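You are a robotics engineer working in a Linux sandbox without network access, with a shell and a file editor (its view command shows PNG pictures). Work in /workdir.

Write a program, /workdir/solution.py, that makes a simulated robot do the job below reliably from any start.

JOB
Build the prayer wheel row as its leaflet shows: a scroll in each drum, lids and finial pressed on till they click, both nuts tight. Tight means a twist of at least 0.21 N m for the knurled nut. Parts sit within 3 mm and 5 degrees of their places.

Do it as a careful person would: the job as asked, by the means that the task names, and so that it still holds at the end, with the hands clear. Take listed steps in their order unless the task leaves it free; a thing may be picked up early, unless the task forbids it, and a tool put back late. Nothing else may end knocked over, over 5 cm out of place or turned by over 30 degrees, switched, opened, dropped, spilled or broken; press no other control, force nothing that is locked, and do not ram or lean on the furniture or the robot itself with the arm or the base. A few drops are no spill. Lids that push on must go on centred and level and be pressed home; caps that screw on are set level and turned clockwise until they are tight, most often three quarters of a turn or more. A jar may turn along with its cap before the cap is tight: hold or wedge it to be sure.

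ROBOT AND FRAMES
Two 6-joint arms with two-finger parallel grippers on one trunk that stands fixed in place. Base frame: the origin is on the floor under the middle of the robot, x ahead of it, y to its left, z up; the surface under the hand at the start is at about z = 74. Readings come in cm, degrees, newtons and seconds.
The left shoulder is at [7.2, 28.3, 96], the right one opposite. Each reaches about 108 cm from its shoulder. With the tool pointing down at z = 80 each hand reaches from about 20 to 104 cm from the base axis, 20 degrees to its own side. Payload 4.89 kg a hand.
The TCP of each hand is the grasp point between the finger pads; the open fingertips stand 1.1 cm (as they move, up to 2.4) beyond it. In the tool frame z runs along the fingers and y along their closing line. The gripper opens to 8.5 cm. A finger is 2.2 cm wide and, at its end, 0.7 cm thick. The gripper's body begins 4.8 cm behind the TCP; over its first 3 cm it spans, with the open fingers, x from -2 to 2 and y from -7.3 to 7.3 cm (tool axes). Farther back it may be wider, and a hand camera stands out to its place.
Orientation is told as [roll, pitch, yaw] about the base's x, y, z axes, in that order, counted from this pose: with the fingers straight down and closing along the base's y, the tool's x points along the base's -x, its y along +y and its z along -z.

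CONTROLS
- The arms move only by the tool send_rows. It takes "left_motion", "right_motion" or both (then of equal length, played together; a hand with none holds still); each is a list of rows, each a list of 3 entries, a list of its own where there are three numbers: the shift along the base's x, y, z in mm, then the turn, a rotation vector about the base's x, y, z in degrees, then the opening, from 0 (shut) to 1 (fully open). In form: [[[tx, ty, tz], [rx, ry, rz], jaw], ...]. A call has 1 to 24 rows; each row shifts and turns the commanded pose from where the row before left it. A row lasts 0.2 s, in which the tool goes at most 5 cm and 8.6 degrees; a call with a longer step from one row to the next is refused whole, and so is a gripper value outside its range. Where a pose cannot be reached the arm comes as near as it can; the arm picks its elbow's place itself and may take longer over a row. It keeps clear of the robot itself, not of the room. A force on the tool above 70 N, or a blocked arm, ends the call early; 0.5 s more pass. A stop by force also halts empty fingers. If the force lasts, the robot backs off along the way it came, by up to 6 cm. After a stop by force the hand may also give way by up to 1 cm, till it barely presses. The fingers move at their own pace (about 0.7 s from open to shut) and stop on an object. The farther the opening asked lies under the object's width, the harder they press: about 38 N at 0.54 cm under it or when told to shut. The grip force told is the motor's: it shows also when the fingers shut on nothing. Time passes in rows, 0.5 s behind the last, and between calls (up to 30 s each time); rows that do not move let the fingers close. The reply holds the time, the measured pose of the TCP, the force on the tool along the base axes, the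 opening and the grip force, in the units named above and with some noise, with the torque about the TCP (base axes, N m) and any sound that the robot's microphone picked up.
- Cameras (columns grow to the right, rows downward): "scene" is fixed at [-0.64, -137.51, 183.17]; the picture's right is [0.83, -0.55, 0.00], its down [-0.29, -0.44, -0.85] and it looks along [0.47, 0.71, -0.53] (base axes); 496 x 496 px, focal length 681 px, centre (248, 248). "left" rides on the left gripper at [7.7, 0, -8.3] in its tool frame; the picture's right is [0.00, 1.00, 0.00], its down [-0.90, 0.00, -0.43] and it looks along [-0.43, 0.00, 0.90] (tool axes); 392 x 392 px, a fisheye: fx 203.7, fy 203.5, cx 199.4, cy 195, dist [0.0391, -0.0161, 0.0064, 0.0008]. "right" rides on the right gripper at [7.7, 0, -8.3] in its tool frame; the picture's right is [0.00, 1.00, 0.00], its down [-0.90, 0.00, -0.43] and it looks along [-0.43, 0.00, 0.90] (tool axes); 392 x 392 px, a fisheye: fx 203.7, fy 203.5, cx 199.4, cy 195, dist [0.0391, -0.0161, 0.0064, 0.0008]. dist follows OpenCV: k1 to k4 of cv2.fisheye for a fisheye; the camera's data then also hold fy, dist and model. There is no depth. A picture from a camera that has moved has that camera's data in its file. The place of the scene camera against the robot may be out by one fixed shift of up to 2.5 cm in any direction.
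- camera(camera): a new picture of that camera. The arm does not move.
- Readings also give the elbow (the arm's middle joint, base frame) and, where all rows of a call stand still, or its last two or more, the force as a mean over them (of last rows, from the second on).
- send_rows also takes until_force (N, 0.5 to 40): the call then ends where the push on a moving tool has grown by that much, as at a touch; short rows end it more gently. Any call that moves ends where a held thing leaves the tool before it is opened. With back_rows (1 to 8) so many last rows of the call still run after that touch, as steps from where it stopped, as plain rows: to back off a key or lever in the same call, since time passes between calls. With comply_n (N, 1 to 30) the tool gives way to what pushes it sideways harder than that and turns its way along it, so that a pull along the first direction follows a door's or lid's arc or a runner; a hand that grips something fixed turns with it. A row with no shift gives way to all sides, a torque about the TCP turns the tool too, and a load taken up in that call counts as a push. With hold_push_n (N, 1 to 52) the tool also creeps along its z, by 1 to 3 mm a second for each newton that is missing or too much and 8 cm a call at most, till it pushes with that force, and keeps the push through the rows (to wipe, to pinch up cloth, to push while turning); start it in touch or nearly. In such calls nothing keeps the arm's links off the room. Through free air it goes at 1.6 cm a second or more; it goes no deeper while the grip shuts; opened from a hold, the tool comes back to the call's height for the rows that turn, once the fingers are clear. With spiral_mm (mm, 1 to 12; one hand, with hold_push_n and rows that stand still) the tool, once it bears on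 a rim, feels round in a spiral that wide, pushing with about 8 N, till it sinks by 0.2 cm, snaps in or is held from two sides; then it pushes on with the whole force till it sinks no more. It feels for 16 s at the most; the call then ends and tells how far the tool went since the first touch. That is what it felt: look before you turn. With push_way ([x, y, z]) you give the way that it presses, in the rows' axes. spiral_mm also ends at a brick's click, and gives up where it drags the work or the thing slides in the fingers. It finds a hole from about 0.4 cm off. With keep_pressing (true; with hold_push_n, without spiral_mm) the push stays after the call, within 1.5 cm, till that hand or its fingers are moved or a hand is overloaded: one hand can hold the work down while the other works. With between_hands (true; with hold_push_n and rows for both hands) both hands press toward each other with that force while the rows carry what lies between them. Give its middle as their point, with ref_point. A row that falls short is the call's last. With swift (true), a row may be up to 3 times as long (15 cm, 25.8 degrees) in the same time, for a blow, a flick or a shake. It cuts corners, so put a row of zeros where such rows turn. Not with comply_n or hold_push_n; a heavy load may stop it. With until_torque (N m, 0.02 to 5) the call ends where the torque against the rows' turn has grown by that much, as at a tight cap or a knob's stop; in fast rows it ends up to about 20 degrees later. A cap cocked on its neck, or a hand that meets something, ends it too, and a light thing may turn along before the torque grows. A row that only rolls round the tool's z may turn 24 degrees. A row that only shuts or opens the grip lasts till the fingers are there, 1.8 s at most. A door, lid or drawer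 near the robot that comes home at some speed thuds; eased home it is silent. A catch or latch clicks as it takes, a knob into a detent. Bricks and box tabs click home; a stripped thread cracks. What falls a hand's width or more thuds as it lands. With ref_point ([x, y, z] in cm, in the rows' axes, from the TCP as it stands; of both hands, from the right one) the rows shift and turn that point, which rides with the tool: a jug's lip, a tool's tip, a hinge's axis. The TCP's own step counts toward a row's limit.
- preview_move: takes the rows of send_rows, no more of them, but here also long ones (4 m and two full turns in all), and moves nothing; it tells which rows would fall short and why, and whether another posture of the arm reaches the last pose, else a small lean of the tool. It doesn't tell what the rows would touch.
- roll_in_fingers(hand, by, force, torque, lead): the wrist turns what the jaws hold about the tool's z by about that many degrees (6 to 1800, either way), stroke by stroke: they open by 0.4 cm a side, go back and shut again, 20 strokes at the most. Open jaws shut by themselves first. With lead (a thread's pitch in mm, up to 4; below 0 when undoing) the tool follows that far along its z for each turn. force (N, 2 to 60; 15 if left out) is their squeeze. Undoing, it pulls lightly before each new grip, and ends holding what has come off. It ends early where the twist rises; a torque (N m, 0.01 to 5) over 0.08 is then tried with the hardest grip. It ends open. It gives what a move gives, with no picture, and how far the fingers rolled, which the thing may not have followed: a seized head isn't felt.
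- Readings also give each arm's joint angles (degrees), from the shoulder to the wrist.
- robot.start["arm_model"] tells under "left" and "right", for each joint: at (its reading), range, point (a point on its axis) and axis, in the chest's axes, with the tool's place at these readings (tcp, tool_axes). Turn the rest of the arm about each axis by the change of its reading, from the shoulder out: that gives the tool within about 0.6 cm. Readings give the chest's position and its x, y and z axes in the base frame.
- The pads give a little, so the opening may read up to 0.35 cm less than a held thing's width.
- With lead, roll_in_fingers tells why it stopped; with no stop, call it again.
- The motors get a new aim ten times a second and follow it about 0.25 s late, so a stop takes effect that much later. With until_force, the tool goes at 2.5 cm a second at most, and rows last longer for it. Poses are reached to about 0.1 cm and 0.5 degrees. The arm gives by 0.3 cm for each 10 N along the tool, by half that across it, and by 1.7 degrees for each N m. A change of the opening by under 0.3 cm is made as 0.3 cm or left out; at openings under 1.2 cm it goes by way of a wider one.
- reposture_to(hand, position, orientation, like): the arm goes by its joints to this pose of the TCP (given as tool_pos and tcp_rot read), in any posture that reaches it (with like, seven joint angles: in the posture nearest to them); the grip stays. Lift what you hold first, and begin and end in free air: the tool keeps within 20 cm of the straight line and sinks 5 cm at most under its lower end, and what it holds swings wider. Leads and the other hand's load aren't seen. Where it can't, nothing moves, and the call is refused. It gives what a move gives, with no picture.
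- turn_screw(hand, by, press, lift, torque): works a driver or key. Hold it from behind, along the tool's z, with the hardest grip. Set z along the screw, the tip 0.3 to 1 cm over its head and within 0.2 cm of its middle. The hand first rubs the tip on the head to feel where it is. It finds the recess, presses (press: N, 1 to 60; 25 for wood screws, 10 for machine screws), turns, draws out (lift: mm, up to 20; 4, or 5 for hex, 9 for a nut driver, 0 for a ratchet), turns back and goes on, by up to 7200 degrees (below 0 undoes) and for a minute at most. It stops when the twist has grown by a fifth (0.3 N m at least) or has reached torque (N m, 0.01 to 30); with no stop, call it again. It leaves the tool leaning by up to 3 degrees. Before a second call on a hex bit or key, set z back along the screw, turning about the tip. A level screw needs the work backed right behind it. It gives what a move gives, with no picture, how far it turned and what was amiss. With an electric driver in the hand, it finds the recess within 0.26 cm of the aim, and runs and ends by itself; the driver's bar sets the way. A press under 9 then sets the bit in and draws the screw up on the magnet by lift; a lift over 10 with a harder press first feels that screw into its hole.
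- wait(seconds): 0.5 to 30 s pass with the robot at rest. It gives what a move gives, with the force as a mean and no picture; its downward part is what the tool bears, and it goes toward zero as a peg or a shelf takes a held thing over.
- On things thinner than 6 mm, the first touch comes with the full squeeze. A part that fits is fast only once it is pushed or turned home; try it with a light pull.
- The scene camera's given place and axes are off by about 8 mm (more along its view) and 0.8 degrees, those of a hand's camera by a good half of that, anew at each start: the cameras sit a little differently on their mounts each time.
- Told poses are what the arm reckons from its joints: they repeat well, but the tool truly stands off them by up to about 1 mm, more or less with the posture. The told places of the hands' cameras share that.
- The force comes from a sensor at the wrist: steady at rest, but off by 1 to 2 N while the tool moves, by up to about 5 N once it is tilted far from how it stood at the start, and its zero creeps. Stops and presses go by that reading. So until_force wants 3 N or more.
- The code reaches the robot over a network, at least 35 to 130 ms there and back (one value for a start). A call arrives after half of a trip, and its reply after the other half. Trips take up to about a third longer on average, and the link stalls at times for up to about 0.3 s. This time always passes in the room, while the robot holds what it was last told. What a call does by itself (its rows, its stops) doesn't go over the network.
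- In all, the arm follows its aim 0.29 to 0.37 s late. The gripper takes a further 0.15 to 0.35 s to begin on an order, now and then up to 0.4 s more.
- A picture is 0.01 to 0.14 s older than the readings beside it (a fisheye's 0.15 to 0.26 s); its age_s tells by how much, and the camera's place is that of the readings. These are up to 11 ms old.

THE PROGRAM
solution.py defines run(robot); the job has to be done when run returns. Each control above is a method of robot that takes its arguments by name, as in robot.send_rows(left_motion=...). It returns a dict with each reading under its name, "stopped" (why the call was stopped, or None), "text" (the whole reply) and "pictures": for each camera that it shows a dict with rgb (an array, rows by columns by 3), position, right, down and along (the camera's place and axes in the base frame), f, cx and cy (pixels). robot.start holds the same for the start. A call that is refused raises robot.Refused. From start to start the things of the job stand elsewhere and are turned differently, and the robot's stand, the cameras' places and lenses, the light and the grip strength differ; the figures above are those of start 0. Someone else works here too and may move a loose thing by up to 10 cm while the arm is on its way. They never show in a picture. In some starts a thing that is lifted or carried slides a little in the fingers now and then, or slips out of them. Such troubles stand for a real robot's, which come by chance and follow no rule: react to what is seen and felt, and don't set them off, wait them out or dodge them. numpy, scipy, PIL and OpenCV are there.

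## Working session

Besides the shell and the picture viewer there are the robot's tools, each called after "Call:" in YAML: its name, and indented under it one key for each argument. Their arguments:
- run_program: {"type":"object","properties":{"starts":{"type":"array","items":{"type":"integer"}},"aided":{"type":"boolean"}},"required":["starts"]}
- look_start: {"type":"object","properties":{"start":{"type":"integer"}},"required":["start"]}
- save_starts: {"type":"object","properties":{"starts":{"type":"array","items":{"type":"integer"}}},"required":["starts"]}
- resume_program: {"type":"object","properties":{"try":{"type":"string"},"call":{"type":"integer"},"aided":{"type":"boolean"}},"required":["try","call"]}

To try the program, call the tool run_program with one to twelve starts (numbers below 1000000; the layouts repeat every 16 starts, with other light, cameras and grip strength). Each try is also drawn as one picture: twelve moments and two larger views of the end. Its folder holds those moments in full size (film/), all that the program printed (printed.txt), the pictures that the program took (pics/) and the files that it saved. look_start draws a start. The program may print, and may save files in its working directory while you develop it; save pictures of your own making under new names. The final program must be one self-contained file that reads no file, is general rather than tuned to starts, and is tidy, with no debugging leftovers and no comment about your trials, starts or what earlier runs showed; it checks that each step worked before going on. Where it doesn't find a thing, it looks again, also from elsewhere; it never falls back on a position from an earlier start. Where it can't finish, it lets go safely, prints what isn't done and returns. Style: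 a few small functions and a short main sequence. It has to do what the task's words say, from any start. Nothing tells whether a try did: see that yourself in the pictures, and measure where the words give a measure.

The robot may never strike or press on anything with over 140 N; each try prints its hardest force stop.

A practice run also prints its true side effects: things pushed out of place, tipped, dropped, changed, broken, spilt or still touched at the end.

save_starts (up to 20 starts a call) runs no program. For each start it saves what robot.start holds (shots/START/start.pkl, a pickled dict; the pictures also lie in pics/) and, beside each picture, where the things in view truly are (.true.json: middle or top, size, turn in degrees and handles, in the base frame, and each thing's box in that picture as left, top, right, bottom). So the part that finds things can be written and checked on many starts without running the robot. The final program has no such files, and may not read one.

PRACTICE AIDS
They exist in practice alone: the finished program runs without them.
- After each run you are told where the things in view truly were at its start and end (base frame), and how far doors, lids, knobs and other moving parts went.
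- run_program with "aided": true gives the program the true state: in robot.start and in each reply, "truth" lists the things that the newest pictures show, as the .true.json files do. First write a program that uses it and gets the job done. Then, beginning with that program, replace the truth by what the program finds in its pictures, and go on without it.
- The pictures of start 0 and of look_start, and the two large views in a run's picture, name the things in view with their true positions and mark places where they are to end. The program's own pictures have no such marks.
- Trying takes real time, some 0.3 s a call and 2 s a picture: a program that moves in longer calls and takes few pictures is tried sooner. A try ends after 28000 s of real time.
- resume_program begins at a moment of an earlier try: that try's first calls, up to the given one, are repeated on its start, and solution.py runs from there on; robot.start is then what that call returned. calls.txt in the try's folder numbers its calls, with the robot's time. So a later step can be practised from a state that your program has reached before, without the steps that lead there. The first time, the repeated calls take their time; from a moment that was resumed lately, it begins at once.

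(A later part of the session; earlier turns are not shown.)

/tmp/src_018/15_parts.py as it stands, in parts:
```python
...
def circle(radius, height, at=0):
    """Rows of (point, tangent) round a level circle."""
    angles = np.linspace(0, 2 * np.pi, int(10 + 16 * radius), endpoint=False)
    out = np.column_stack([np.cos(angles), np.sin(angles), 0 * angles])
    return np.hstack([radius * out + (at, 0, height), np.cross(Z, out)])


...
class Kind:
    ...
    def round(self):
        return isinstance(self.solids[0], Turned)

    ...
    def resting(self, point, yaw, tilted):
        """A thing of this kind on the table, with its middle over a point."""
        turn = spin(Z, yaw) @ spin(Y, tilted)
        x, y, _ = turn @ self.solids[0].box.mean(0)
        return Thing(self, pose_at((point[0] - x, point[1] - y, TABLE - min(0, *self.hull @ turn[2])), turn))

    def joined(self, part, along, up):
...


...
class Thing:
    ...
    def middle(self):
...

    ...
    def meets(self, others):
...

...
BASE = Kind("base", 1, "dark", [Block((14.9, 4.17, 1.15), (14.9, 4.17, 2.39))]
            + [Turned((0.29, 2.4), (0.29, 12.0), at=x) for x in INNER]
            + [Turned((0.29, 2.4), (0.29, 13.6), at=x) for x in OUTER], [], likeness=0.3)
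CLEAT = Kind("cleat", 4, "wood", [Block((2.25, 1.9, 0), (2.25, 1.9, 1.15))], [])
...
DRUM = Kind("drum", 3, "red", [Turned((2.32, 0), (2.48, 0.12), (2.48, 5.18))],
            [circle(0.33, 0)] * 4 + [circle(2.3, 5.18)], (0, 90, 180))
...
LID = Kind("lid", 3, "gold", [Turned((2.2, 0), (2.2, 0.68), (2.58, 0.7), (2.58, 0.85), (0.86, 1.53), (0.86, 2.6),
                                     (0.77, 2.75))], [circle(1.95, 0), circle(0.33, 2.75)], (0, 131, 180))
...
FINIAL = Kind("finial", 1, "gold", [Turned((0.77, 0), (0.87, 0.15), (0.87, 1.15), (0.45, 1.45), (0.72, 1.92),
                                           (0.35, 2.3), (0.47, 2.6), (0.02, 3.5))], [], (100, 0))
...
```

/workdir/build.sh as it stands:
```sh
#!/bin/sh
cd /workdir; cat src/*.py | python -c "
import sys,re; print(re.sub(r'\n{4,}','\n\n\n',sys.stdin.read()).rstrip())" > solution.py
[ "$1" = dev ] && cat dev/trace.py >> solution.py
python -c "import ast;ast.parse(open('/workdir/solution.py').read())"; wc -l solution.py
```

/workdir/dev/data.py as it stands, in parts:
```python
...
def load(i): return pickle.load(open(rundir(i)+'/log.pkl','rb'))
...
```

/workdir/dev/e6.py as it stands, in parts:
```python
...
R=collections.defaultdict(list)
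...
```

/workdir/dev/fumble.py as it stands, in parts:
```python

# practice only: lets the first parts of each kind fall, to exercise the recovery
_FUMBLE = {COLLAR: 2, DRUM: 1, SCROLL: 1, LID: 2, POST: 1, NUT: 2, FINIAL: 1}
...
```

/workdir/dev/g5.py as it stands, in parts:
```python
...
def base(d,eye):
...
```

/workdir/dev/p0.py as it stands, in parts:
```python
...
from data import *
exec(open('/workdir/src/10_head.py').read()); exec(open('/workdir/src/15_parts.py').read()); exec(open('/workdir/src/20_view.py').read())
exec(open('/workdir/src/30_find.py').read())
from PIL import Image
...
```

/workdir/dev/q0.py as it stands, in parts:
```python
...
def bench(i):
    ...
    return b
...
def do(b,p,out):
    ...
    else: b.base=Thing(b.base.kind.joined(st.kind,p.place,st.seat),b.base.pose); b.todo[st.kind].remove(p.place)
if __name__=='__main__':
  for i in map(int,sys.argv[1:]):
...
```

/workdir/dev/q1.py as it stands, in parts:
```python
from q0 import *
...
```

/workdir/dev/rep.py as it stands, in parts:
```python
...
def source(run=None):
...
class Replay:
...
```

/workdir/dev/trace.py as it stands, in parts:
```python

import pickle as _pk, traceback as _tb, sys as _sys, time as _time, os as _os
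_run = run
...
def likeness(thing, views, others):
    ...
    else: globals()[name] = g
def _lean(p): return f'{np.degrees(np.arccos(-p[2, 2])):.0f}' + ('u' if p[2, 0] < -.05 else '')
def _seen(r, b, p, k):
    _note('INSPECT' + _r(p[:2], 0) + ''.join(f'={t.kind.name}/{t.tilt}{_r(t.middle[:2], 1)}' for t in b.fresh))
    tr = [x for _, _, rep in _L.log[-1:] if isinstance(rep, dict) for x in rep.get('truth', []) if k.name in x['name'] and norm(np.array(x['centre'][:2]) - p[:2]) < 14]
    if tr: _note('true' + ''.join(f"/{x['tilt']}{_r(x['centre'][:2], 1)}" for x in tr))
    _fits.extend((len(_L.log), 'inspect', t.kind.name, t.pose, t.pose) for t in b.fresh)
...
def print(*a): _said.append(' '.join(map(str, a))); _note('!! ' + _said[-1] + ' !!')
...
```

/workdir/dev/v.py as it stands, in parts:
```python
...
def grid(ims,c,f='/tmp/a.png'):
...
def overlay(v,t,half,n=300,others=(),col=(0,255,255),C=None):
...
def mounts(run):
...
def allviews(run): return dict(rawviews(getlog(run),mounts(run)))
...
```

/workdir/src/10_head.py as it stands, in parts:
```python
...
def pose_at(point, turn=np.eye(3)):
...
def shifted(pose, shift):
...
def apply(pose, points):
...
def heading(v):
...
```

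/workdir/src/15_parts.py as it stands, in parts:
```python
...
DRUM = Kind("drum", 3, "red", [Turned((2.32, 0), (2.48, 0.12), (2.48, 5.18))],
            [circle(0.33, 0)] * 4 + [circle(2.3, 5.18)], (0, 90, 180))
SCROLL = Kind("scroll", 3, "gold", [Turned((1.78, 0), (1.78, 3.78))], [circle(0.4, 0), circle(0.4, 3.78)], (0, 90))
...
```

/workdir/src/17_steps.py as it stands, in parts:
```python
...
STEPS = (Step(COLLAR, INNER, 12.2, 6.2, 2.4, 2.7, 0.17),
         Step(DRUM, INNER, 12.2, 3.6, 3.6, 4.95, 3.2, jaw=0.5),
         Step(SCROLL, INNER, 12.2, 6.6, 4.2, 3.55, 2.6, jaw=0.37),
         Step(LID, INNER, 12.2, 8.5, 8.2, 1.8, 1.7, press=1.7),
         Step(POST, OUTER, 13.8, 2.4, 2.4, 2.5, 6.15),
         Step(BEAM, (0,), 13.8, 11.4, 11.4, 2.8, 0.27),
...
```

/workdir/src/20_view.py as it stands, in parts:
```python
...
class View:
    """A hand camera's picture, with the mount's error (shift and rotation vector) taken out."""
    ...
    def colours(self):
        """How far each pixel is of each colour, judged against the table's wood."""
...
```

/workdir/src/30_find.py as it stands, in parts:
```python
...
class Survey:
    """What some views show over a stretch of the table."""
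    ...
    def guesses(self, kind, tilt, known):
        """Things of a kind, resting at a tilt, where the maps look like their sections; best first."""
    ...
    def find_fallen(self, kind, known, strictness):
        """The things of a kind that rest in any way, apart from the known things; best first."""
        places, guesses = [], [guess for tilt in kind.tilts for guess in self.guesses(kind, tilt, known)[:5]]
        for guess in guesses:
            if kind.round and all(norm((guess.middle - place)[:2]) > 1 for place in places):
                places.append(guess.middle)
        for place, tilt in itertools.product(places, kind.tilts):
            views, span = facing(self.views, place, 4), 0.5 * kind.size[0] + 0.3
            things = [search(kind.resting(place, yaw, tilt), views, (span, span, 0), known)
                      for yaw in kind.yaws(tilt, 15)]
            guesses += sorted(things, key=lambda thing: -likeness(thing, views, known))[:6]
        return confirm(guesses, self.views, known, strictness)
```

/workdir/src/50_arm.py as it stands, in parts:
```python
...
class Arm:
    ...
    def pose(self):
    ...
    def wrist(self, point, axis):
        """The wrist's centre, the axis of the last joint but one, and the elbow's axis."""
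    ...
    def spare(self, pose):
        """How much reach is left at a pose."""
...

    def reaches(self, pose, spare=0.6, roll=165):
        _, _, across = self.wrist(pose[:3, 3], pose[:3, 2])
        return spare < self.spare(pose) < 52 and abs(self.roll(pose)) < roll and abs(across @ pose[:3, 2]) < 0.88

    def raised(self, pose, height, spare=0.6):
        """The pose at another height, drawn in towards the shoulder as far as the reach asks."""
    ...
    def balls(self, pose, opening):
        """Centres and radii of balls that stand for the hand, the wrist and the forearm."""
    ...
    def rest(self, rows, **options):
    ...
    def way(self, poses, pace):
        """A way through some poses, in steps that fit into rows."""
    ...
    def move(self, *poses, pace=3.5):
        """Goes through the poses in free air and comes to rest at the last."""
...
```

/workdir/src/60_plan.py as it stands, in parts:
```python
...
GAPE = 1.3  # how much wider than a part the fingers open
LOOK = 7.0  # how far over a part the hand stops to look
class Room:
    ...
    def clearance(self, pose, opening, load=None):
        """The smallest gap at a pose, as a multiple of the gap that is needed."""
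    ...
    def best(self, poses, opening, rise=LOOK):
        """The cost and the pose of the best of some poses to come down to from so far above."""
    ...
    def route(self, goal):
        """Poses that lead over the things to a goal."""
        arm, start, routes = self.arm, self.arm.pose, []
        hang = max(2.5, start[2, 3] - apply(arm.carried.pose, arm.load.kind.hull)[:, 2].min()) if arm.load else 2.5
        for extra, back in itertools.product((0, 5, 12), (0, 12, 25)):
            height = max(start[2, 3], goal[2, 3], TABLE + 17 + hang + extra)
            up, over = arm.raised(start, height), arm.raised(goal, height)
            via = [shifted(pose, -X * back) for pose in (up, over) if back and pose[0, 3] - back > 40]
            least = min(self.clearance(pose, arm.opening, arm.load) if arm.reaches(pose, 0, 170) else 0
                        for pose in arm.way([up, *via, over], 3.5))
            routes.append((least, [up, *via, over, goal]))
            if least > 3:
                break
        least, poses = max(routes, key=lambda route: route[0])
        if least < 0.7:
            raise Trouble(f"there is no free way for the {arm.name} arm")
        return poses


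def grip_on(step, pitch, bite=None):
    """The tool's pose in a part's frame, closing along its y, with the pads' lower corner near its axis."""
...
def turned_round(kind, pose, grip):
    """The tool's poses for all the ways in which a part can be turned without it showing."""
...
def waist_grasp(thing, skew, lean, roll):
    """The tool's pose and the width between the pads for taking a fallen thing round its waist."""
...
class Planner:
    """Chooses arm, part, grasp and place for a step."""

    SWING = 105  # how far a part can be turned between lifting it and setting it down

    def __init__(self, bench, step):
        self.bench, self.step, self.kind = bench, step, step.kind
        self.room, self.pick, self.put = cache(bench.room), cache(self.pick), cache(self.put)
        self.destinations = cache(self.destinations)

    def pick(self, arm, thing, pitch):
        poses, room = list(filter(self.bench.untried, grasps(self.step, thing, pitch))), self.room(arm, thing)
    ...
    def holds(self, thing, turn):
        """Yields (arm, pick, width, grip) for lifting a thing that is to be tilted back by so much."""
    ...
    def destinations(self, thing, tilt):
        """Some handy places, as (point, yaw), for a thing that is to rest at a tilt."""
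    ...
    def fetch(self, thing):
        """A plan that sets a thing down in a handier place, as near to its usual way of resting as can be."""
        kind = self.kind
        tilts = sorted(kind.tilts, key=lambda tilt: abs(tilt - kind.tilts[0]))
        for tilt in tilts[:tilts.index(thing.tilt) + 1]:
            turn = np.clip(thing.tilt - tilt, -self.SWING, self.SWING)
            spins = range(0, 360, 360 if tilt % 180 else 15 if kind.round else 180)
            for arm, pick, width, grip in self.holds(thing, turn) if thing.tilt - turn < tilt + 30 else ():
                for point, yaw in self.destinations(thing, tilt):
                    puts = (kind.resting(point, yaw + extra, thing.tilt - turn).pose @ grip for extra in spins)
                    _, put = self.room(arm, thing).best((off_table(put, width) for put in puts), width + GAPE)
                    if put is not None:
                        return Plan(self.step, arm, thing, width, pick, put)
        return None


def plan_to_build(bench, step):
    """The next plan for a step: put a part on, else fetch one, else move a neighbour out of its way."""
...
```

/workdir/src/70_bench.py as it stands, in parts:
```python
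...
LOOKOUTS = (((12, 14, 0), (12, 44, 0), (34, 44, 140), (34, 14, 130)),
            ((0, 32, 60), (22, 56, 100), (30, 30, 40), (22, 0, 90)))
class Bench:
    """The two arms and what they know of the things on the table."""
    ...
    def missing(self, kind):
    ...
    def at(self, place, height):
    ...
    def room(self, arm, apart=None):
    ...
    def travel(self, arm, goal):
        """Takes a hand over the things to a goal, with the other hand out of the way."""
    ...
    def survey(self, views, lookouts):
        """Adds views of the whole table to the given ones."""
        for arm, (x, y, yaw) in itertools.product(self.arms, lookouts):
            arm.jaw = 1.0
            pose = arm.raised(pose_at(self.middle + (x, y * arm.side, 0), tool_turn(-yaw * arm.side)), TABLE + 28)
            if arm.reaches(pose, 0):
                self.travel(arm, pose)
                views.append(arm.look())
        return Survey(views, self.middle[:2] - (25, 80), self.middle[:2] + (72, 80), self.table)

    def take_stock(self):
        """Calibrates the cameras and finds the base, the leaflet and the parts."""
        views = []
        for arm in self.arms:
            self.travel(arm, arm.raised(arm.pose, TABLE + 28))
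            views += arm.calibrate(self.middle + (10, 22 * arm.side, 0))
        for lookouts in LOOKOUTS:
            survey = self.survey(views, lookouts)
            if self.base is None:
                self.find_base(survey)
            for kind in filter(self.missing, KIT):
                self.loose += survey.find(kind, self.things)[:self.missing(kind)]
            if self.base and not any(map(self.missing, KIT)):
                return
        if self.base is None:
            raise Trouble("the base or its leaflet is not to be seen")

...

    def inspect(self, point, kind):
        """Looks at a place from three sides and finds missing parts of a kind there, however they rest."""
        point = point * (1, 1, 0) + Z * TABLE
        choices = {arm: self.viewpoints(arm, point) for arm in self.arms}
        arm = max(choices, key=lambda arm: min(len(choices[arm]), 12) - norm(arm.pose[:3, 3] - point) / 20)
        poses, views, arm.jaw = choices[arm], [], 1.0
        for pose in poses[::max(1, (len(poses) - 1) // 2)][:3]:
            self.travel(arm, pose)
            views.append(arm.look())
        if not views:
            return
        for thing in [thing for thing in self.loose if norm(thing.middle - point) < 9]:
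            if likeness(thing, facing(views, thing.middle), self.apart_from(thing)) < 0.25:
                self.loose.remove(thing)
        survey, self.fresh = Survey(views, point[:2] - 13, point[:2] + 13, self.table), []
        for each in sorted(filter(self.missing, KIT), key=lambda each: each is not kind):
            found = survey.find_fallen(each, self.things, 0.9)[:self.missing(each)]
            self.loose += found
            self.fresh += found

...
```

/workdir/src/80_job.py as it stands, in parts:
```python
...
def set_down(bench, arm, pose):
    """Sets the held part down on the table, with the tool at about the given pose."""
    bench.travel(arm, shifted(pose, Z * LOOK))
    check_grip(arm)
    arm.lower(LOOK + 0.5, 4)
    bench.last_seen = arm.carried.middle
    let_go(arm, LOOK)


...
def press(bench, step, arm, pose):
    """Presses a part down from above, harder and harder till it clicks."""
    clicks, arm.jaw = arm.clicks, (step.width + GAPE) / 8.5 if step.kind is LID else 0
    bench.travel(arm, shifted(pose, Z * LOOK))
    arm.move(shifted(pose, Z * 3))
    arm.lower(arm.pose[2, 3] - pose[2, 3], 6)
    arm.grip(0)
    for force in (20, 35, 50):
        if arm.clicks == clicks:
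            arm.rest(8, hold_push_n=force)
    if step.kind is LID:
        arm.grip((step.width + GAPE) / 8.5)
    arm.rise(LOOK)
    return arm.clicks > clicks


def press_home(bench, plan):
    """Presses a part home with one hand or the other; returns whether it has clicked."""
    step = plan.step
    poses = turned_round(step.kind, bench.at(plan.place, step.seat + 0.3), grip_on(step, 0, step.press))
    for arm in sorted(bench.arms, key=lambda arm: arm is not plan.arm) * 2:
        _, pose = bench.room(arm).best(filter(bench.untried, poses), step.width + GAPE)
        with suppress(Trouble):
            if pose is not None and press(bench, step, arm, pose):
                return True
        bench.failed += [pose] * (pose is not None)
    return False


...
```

View /tmp/a.png

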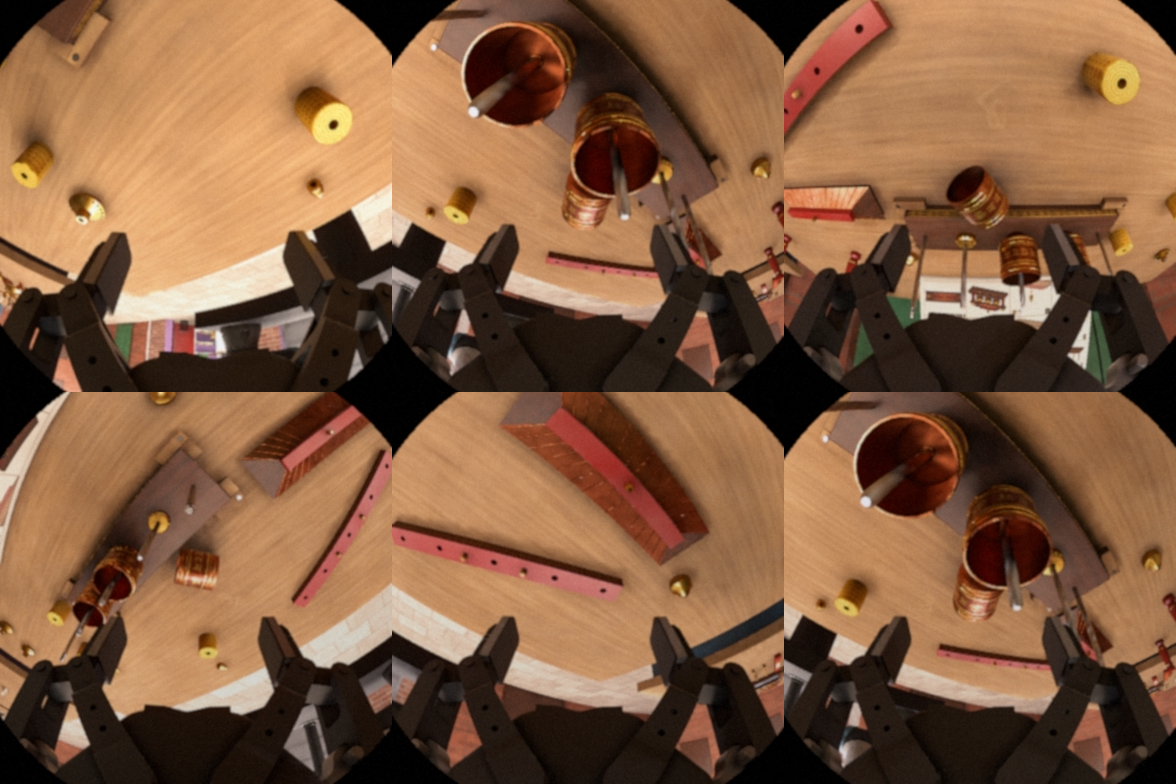

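```bash
cd /workdir/dev && cat > rp.py <<'E'
from v import *
import v as _v
def replay(run,stop,hook=None):
    """re-runs the run's own program on its log up to a call; returns its globals"""
    G={'__name__':'x'}; s=source(run); s=s[:s.index('import pickle as _pk')]+(s[s.index('# practice only'):] if '# practice only' in s else ''); exec(s,G)
    B=G['Bench']; init=B.__init__
    def i2(b,r): init(b,r); G['b']=b
    B.__init__=i2; G['print']=lambda *a:None
    try: G['run'](Replay(run,stop))
    except End as e: print('replayed to',e)
    return G
def state(run,stop):
    import os
    f=f'/workdir/runs/{run}/state_{stop}.pkl'
    if not os.path.exists(f):
        G=replay(run,stop); b=G['b']
        pickle.dump(dict(base=b.base.pose,fixed=[(t.kind.name,t.pose) for t in b.fixed],loose=[(t.kind.name,t.pose) for t in b.loose],todo={k.name:p for k,p in b.todo.items()},table=b.table,last=b.last_seen,failed=b.failed,reply=[a.reply for a in b.arms]),open(f,'wb'))
    S=pickle.load(open(f,'rb')); KK={**K,'cleat':CLEAT}
    b=Bench(Replay(run)); kind=BASE
    for st in STEPS:
        b.todo[st.kind]=list(S['todo'][st.kind.name])
        for p in st.places:
            if p not in b.todo[st.kind]: kind=kind.joined(st.kind,p,st.seat)
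    b.base=Thing(kind,S['base']); b.fixed=[Thing(KK[n],p) for n,p in S['fixed']]; b.loose=[Thing(KK[n],p) for n,p in S['loose']]; b.table=S['table']; b.last_seen=S['last']; b.failed=S['failed']
    for a,r in zip(b.arms,S['reply']): a.reply=r; a.mount=mounts(run)[a.name]
    return b
E
cat > e1.py <<'E'
from rp import *
run='020_start42'; V=allviews(run); b=state(run,432)
views=[V[i] for i in (431,434,436)]; p=np.array([75,-17.2,74]); S=Survey(views,p[:2]-13,p[:2]+13,b.table)
print([(t.tilt,t.middle.round(1)) for tl in DRUM.tilts for t in S.guesses(DRUM,tl,b.things)[:5]])
print([(t.tilt,t.middle.round(1),round(likeness(t,views,b.things),2)) for t in S.find_fallen(DRUM,b.things,0.3)])
t=S.find_fallen(DRUM,b.things,0.3)[0]
print([likeness(t,[v],b.things) for v in views])
grid([overlay(v,t,6) for v in views]+[overlay(View({**v.picture,'rgb':np.uint8(np.dstack([v.colours['red'],v.colours['gold'],v.colours['dark']])*255)},v.tool,v.opening,mounts(run)['left']),t,6) for v in views],3)
E
OMP_NUM_THREADS=1 python e1.py
```

```text
replayed to 432
[(0, array([ 78. , -14.7,  76.6])), (0, array([ 73.5, -18. ,  76.6])), (90, array([81. , -6.2, 76.5])), (90, array([ 78.2, -14.7,  76.5])), (180, array([ 78. , -14.7,  76.6])), (180, array([ 73.5, -18. ,  76.6]))]
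[(90, array([ 75. , -17.1,  76.5]), np.float64(0.44))]
[np.float64(0.32522174901209283), np.float64(0.4878549062322551), np.float64(0.5272009362131224)]
```

View /tmp/a.png

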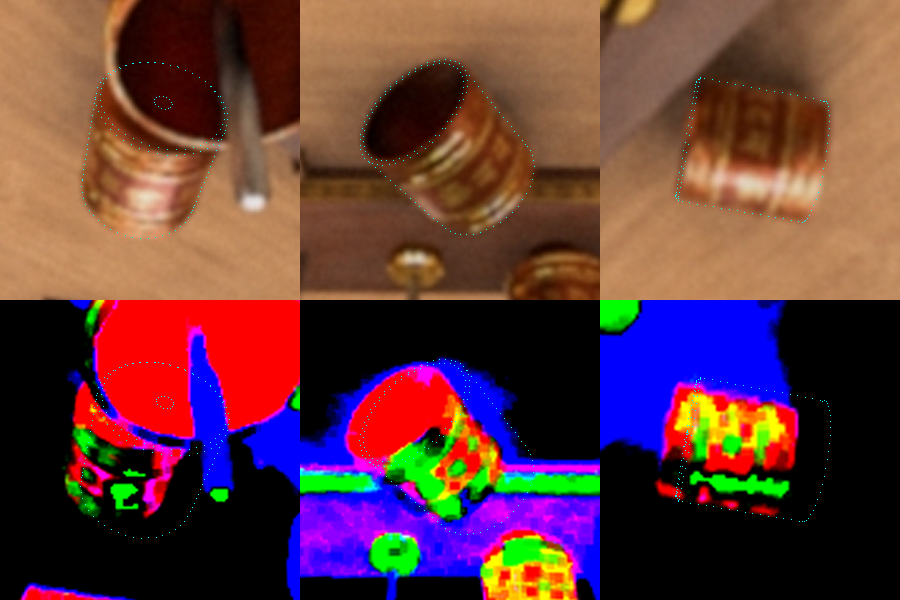

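```bash
cd /workdir/dev && cat > e2.py <<'E'
from rp import *
run='020_start32'; b=state(run,586)
st=STEPS[3]; t=[t for t in [LID.resting((61,4,74),180,131)]][0]; print([(x.kind.name,x.middle.round()) for x in b.loose]); b.loose=[x for x in b.loose if x.kind is not LID]+[t]
P=Planner(b,st)
print([(a.name,round(np.degrees(np.arccos(-p[2,2])))) for a,p,w,g in P.holds(t,105)])
for lean in (44,52,60):
  for roll in (0,180):
    p,w=waist_grasp(t,0,lean,roll)
    for a in b.arms:
        c,r=a.balls(p,w+GAPE); R=P.room(a,t)
        print(lean,roll,a.name,a.reaches(p),round(a.spare(p),1),round(a.roll(p)),round(R.clearance(p,w+GAPE),2))
print(P.destinations(t,0))
st=STEPS[-1]
for y in (-12,-7,-2,3,8):
    b.base=Thing(b.base.kind,pose_at((83,y,74),b.base.pose[:3,:3]))
    for lean in (0,8,16,24):
        ps=turned_round(FINIAL,b.at(0,st.seat+.3),grip_on(st,lean,st.press))
        print(y,lean,[round(max(a.spare(shifted(p,Z*2)) for p in ps),1) for a in b.arms],end='; ')
    print()
E
OMP_NUM_THREADS=1 python e2.py
```

```text
replayed to 586
[('beam', array([55., -9., 75.])), ('roof', array([ 88., -37.,  76.])), ('post', array([112., -32.,  78.])), ('post', array([ 93., -19.,  78.])), ('nut', array([ 76., -32.,  75.])), ('nut', array([107., -49.,  75.])), ('finial', array([ 75., -44.,  75.]))]
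[('left', 52), ('right', 52), ('left', 56), ('right', 56), ('left', 48), ('right', 48), ('left', 44), ('right', 44)]
44 0 left True 36.8 157 6.31
44 0 right True 31.0 -151 6.31
44 180 left True 36.8 -23 -0.23
44 180 right True 31.0 29 -0.23
52 0 left True 36.8 159 3.47
52 0 right True 31.0 -153 3.47
52 180 left True 36.8 -21 -3.1
52 180 right True 31.0 27 -3.1
60 0 left True 35.9 162 0.55
60 0 right True 30.2 -157 0.55
60 180 left True 35.9 -18 -3.89
60 180 right True 30.2 23 -3.89
[(array([64.,  1., 74.]), 0), (array([64.,  4., 74.]), 0), (array([64., -2., 74.]), 0), (array([61.,  7., 74.]), 0), (array([67.,  1., 74.]), 0), (array([61.,  1., 74.]), 0), (array([67., -2., 74.]), 0), (array([58.,  7., 74.]), 0), (array([67.,  4., 74.]), 0), (array([64.,  7., 74.]), 0)]
-12 0 [np.float64(-5.5), np.float64(5.4)]; -12 8 [np.float64(-1.9), np.float64(9.1)]; -12 16 [np.float64(1.7), np.float64(12.7)]; -12 24 [np.float64(5.3), np.float64(16.4)]; 
-7 0 [np.float64(-2.8), np.float64(3.6)]; -7 8 [np.float64(0.8), np.float64(7.2)]; -7 16 [np.float64(4.4), np.float64(10.8)]; -7 24 [np.float64(8.1), np.float64(14.5)]; 
-2 0 [np.float64(-0.3), np.float64(1.5)]; -2 8 [np.float64(3.3), np.float64(5.1)]; -2 16 [np.float64(6.9), np.float64(8.7)]; -2 24 [np.float64(10.6), np.float64(12.4)]; 
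3 0 [np.float64(1.9), np.float64(-0.8)]; 3 8 [np.float64(5.6), np.float64(2.8)]; 3 16 [np.float64(9.2), np.float64(6.4)]; 3 24 [np.float64(12.9), np.float64(10.1)]; 
8 0 [np.float64(4.0), np.float64(-3.3)]; 8 8 [np.float64(7.6), np.float64(0.3)]; 8 16 [np.float64(11.2), np.float64(3.9)]; 8 24 [np.float64(14.9), np.float64(7.5)]; 
```

```bash
cd /workdir && python - <<'E'
def sub(p,a,b):
    s=open('src/'+p).read(); assert s.count(a)==1,(p,a,s.count(a)); open('src/'+p,'w').write(s.replace(a,b))
sub('15_parts.py',"[circle(0.33, 0)] * 4 + [circle(2.3, 5.18)], (0, 90, 180))","[circle(0.33, 0)] * 4 + [circle(2.3, 5.18)], (0, 90, 180), likeness=0.42)")
sub('60_plan.py',"SWING = 105 ","SWING = 90 ")
sub('60_plan.py',"thing.tilt - turn < tilt + 30","thing.tilt - turn < tilt + 45")
sub('30_find.py',"self.guesses(kind, tilt, known)[:5]]","self.guesses(kind, tilt, known)[:7]]")
sub('70_bench.py',"def inspect(self, point, kind):","def inspect(self, point, kind, strictness=0.9):")
sub('70_bench.py',"found = survey.find_fallen(each, self.things, 0.9)[:self.missing(each)]","found = survey.find_fallen(each, self.things, strictness if each is kind else 0.9)[:self.missing(each)]")
sub('70_bench.py',"""        for lookouts in LOOKOUTS:
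            suspects = self.survey(views, lookouts).find_fallen(kind, self.things, 0.5) if self.missing(kind) else []
            for suspect in suspects[:3]:
                if self.missing(kind):
                    self.inspect(suspect.middle, kind)
""","""        for lookouts, strictness in zip(LOOKOUTS, (0.85, 0.7)):
            suspects = self.survey(views, lookouts).find_fallen(kind, self.things, 0.5) if self.missing(kind) else []
            for suspect in suspects:
                if self.missing(kind):
                    self.inspect(suspect.middle, kind, strictness)
""")
sub('80_job.py',"""    bench.travel(arm, shifted(pose, Z * LOOK))
    arm.move(shifted(pose, Z * 3))
    arm.lower""","""    bench.travel(arm, shifted(pose, Z * 2.5))
    arm.lower""")
sub('80_job.py',"arm.rest(8, hold_push_n=force)","arm.rest(8, hold_push_n=force, push_way=[0, 0, -1])")
sub('80_job.py',"""    poses = turned_round(step.kind, bench.at(plan.place, step.seat + 0.3), grip_on(step, 0, step.press))
    for arm in sorted(bench.arms, key=lambda arm: arm is not plan.arm) * 2:
        _, pose = bench.room(arm).best(filter(bench.untried, poses), step.width + GAPE)
""","""    for lean, arm in itertools.product((0, 0, 8), sorted(bench.arms, key=lambda arm: arm is not plan.arm)):
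        poses = turned_round(step.kind, bench.at(plan.place, step.seat + 0.3), grip_on(step, lean, step.press))
        _, pose = bench.room(arm).best(filter(bench.untried, poses), step.width + GAPE, 2.5)
""")
s=open('dev/trace.py').read()
s=s.replace("np.arccos(-p[2, 2])","np.arccos(min(1, -p[2, 2]))").replace("def _seen(r, b, p, k):","def _seen(r, b, p, k, *x):")
open('dev/trace.py','w').write(s)
E
cd dev; cat > q2.py <<'E'
from q0 import *
# finial anywhere, row built: which routes fail?
rng=np.random.default_rng(int(sys.argv[1])); bad=0
for trial in range(int(sys.argv[2])):
    i=int(rng.integers(16)); b=bench(i); st=STEPS[8]; k=st.kind; out=[]
    for e in STEPS[:8]:
        b.loose=[t for t in b.loose if t.kind is not e.kind]; b.todo[e.kind]=[]
        for pl in e.places: b.base=Thing(b.base.kind.joined(e.kind,pl,e.seat),b.base.pose)
    old=b.loose.pop()
    while True:
        t=k.resting(old.middle+np.r_[rng.normal(0,5,2),0],rng.uniform(0,360),100)
        if b.room(b.arms[0]).tree.query(apply(t.pose,k.hull))[0].min()>0.3 and not t.meets(b.things): break
    b.loose.append(t)
    try:
        for _ in range(8):
            p=plan_to_build(b,st)
            if p is None: break
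            do(b,p,out)
    except Trouble as e:
        print(i,t.middle[:2].round(),round(heading(t.pose[:,2])),out,e)
        if 'free way' in str(e):
            a=p.arm; R=b.room(a); goal=shifted(p.put,Z*1.5); print(' rolls',a.roll(a.pose),a.roll(goal),a.pose[:3,2].round(2),goal[:3,2].round(2))
            w=a.way([a.raised(a.pose,99),a.raised(goal,99)],3.5); print([(int(a.reaches(q,0,170)),round(R.clearance(q,2,a.load),1)) for q in w][::2])
E
export OMP_NUM_THREADS=1; (timeout 500 python q2.py 1 70 > /tmp/o1 2>&1 & timeout 500 python q1.py 2 40 > /tmp/o2 2>&1; wait); sed 's/np.float64//g' /tmp/o1; grep -c . /tmp/o2; grep -E "TROUBLE|lid|nut" /tmp/o2
```

```text
2 [93. 10.] -30 [] no finial can be reached
2 [90.  0.] 95 [] no finial can be reached
2 [92.  3.] 149 [] no finial can be reached
40
4 lid 180 [90. 38.] -132 4 lidL24*180>131/25 lidL44*131>41/46 lidR0
1 nut 90 [ 73. -32.] 78 5 nutL44*90>0/46 nutL0
5 nut 131 [114. -18.] 147 0 TROUBLE no nut can be reached
2 nut 90 [ 48. -25.] -137 6 nutL44*90>0/46 nutL0
10 lid 180 [87. 40.] -178 4 lidL24*180>131/25 lidL44*131>41/46 lidR0
12 lid 131 [100.  52.] 15 5 lidL8*131>131/8 lidL44*131>41/46 lidL0
3 nut 90 [ 69. -17.] -48 7 nutR44*90>0/46 nutL0
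3 nut 131 [ 70. -19.] 161 6 nutL44*131>41/46 nutL0
13 nut 131 [ 90. -44.] -42 4 nutR16*131>90/25 nutL44*90>0/46 nutL0
10 lid 180 [72. 18.] 38 4 lidL24*180>131/25 lidL44*131>41/46 lidR0
5 nut 131 [ 95. -30.] 87 4 nutR16*131>90/25 nutL44*90>0/46 nutR0
14 lid 180 [100.  20.] -4 4 lidL24*180>131/25 lidL44*131>41/46 lidL0
```

```bash
cd /workdir/dev; sed -e 's/i=int(rng.integers(16))/i=0/' -e 's/old.middle+np.r_\[rng.normal(0,5,2),0\],rng.uniform(0,360)/np.r_[(73,-42)+rng.normal(0,1,2),0],rng.uniform(-90,-50)/' q2.py > q3.py; OMP_NUM_THREADS=1 python q3.py 1 15 | sed 's/np.float64//g' | head -12
```

```text
0 [ 72. -41.] -68 [] there is no free way for the right arm
 rolls -134.28984107113425 143.58592016085552 [-0.18  0.44 -0.88] [ 0.33  0.89 -0.31]
[(1, (35.2)), (1, (35.0)), (1, (34.7)), (1, (32.7)), (1, (29.2)), (1, (26.0)), (1, (23.1)), (1, (20.2)), (1, (17.4)), (1, (15.3)), (1, (13.9)), (1, (13.7)), (1, (12.3)), (1, (11.8)), (1, (11.9)), (0, (10.6)), (1, (10.7))]
0 [ 73. -42.] -68 [] there is no free way for the right arm
 rolls -134.0837341929955 143.58592016085552 [-0.17  0.44 -0.88] [ 0.33  0.89 -0.31]
[(1, (35.2)), (1, (35.0)), (1, (34.7)), (1, (32.9)), (1, (29.4)), (1, (26.1)), (1, (23.2)), (1, (20.2)), (1, (17.4)), (1, (15.2)), (1, (13.8)), (1, (13.5)), (1, (12.3)), (1, (11.7)), (1, (11.9)), (0, (10.7)), (1, (10.7))]
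0 [ 74. -42.] -74 [] there is no free way for the right arm
 rolls -129.01664045709634 143.58592016085552 [-0.13  0.45 -0.88] [ 0.33  0.89 -0.31]
[(1, (35.2)), (1, (35.0)), (1, (34.7)), (1, (32.7)), (1, (29.3)), (1, (26.0)), (1, (23.0)), (1, (20.0)), (1, (17.3)), (1, (15.0)), (1, (13.7)), (1, (13.4)), (1, (12.3)), (1, (11.7)), (1, (11.9)), (0, (10.7)), (1, (10.7))]
0 [ 72. -42.] -60 [] there is no free way for the right arm
 rolls -142.07106084686978 143.58592016085552 [-0.23  0.41 -0.88] [ 0.33  0.89 -0.31]
[(1, (35.2)), (1, (35.0)), (1, (34.8)), (1, (34.5)), (1, (31.1)), (1, (27.8)), (1, (24.8)), (1, (22.1)), (1, (19.2)), (1, (16.7)), (1, (14.8)), (1, (13.8)), (1, (13.7)), (1, (12.2)), (1, (11.8)), (0, (11.9)), (0, (10.6)), (1, (10.7))]
```

```bash
cd /workdir && cat > dev/sub.py <<'E'
def sub(p,a,b):
    s=open('/workdir/src/'+p).read(); assert s.count(a)==1,(p,a,s.count(a)); open('/workdir/src/'+p,'w').write(s.replace(a,b))
E
cd dev; python - <<'E'
from sub import sub
sub('50_arm.py','''    def reaches(self, pose, spare=0.6, roll=165):
        _, _, across = self.wrist(pose[:3, 3], pose[:3, 2])
        return spare < self.spare(pose) < 52 and abs(self.roll(pose)) < roll and abs(across @ pose[:3, 2]) < 0.88
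''','''    def reaches(self, pose, margin=1):
        """Whether a pose is within reach, within the last joint's range and away from a straight wrist."""
        _, _, across = self.wrist(pose[:3, 3], pose[:3, 2])
        return (0.6 * margin < self.spare(pose) < 52 and abs(self.roll(pose)) < 170 - 5 * margin
                and abs(across @ pose[:3, 2]) < 0.94 - 0.06 * margin)
''')
sub('60_plan.py','arm.reaches(pose, 0, 170)','arm.reaches(pose, 0)')
E
sed -i 's/a.reaches(q,0,170)/a.reaches(q,0)/' q2.py q3.py; OMP_NUM_THREADS=1 python q3.py 1 15 | sed 's/np.float64//g' | head -12; cd ..; ./build.sh dev; rm -f runs/020_*/pics/* ; df -h /workdir | tail -1
```

```text
1484 solution.py
/dev/vda        252G  3.7G   78G   5% /
```

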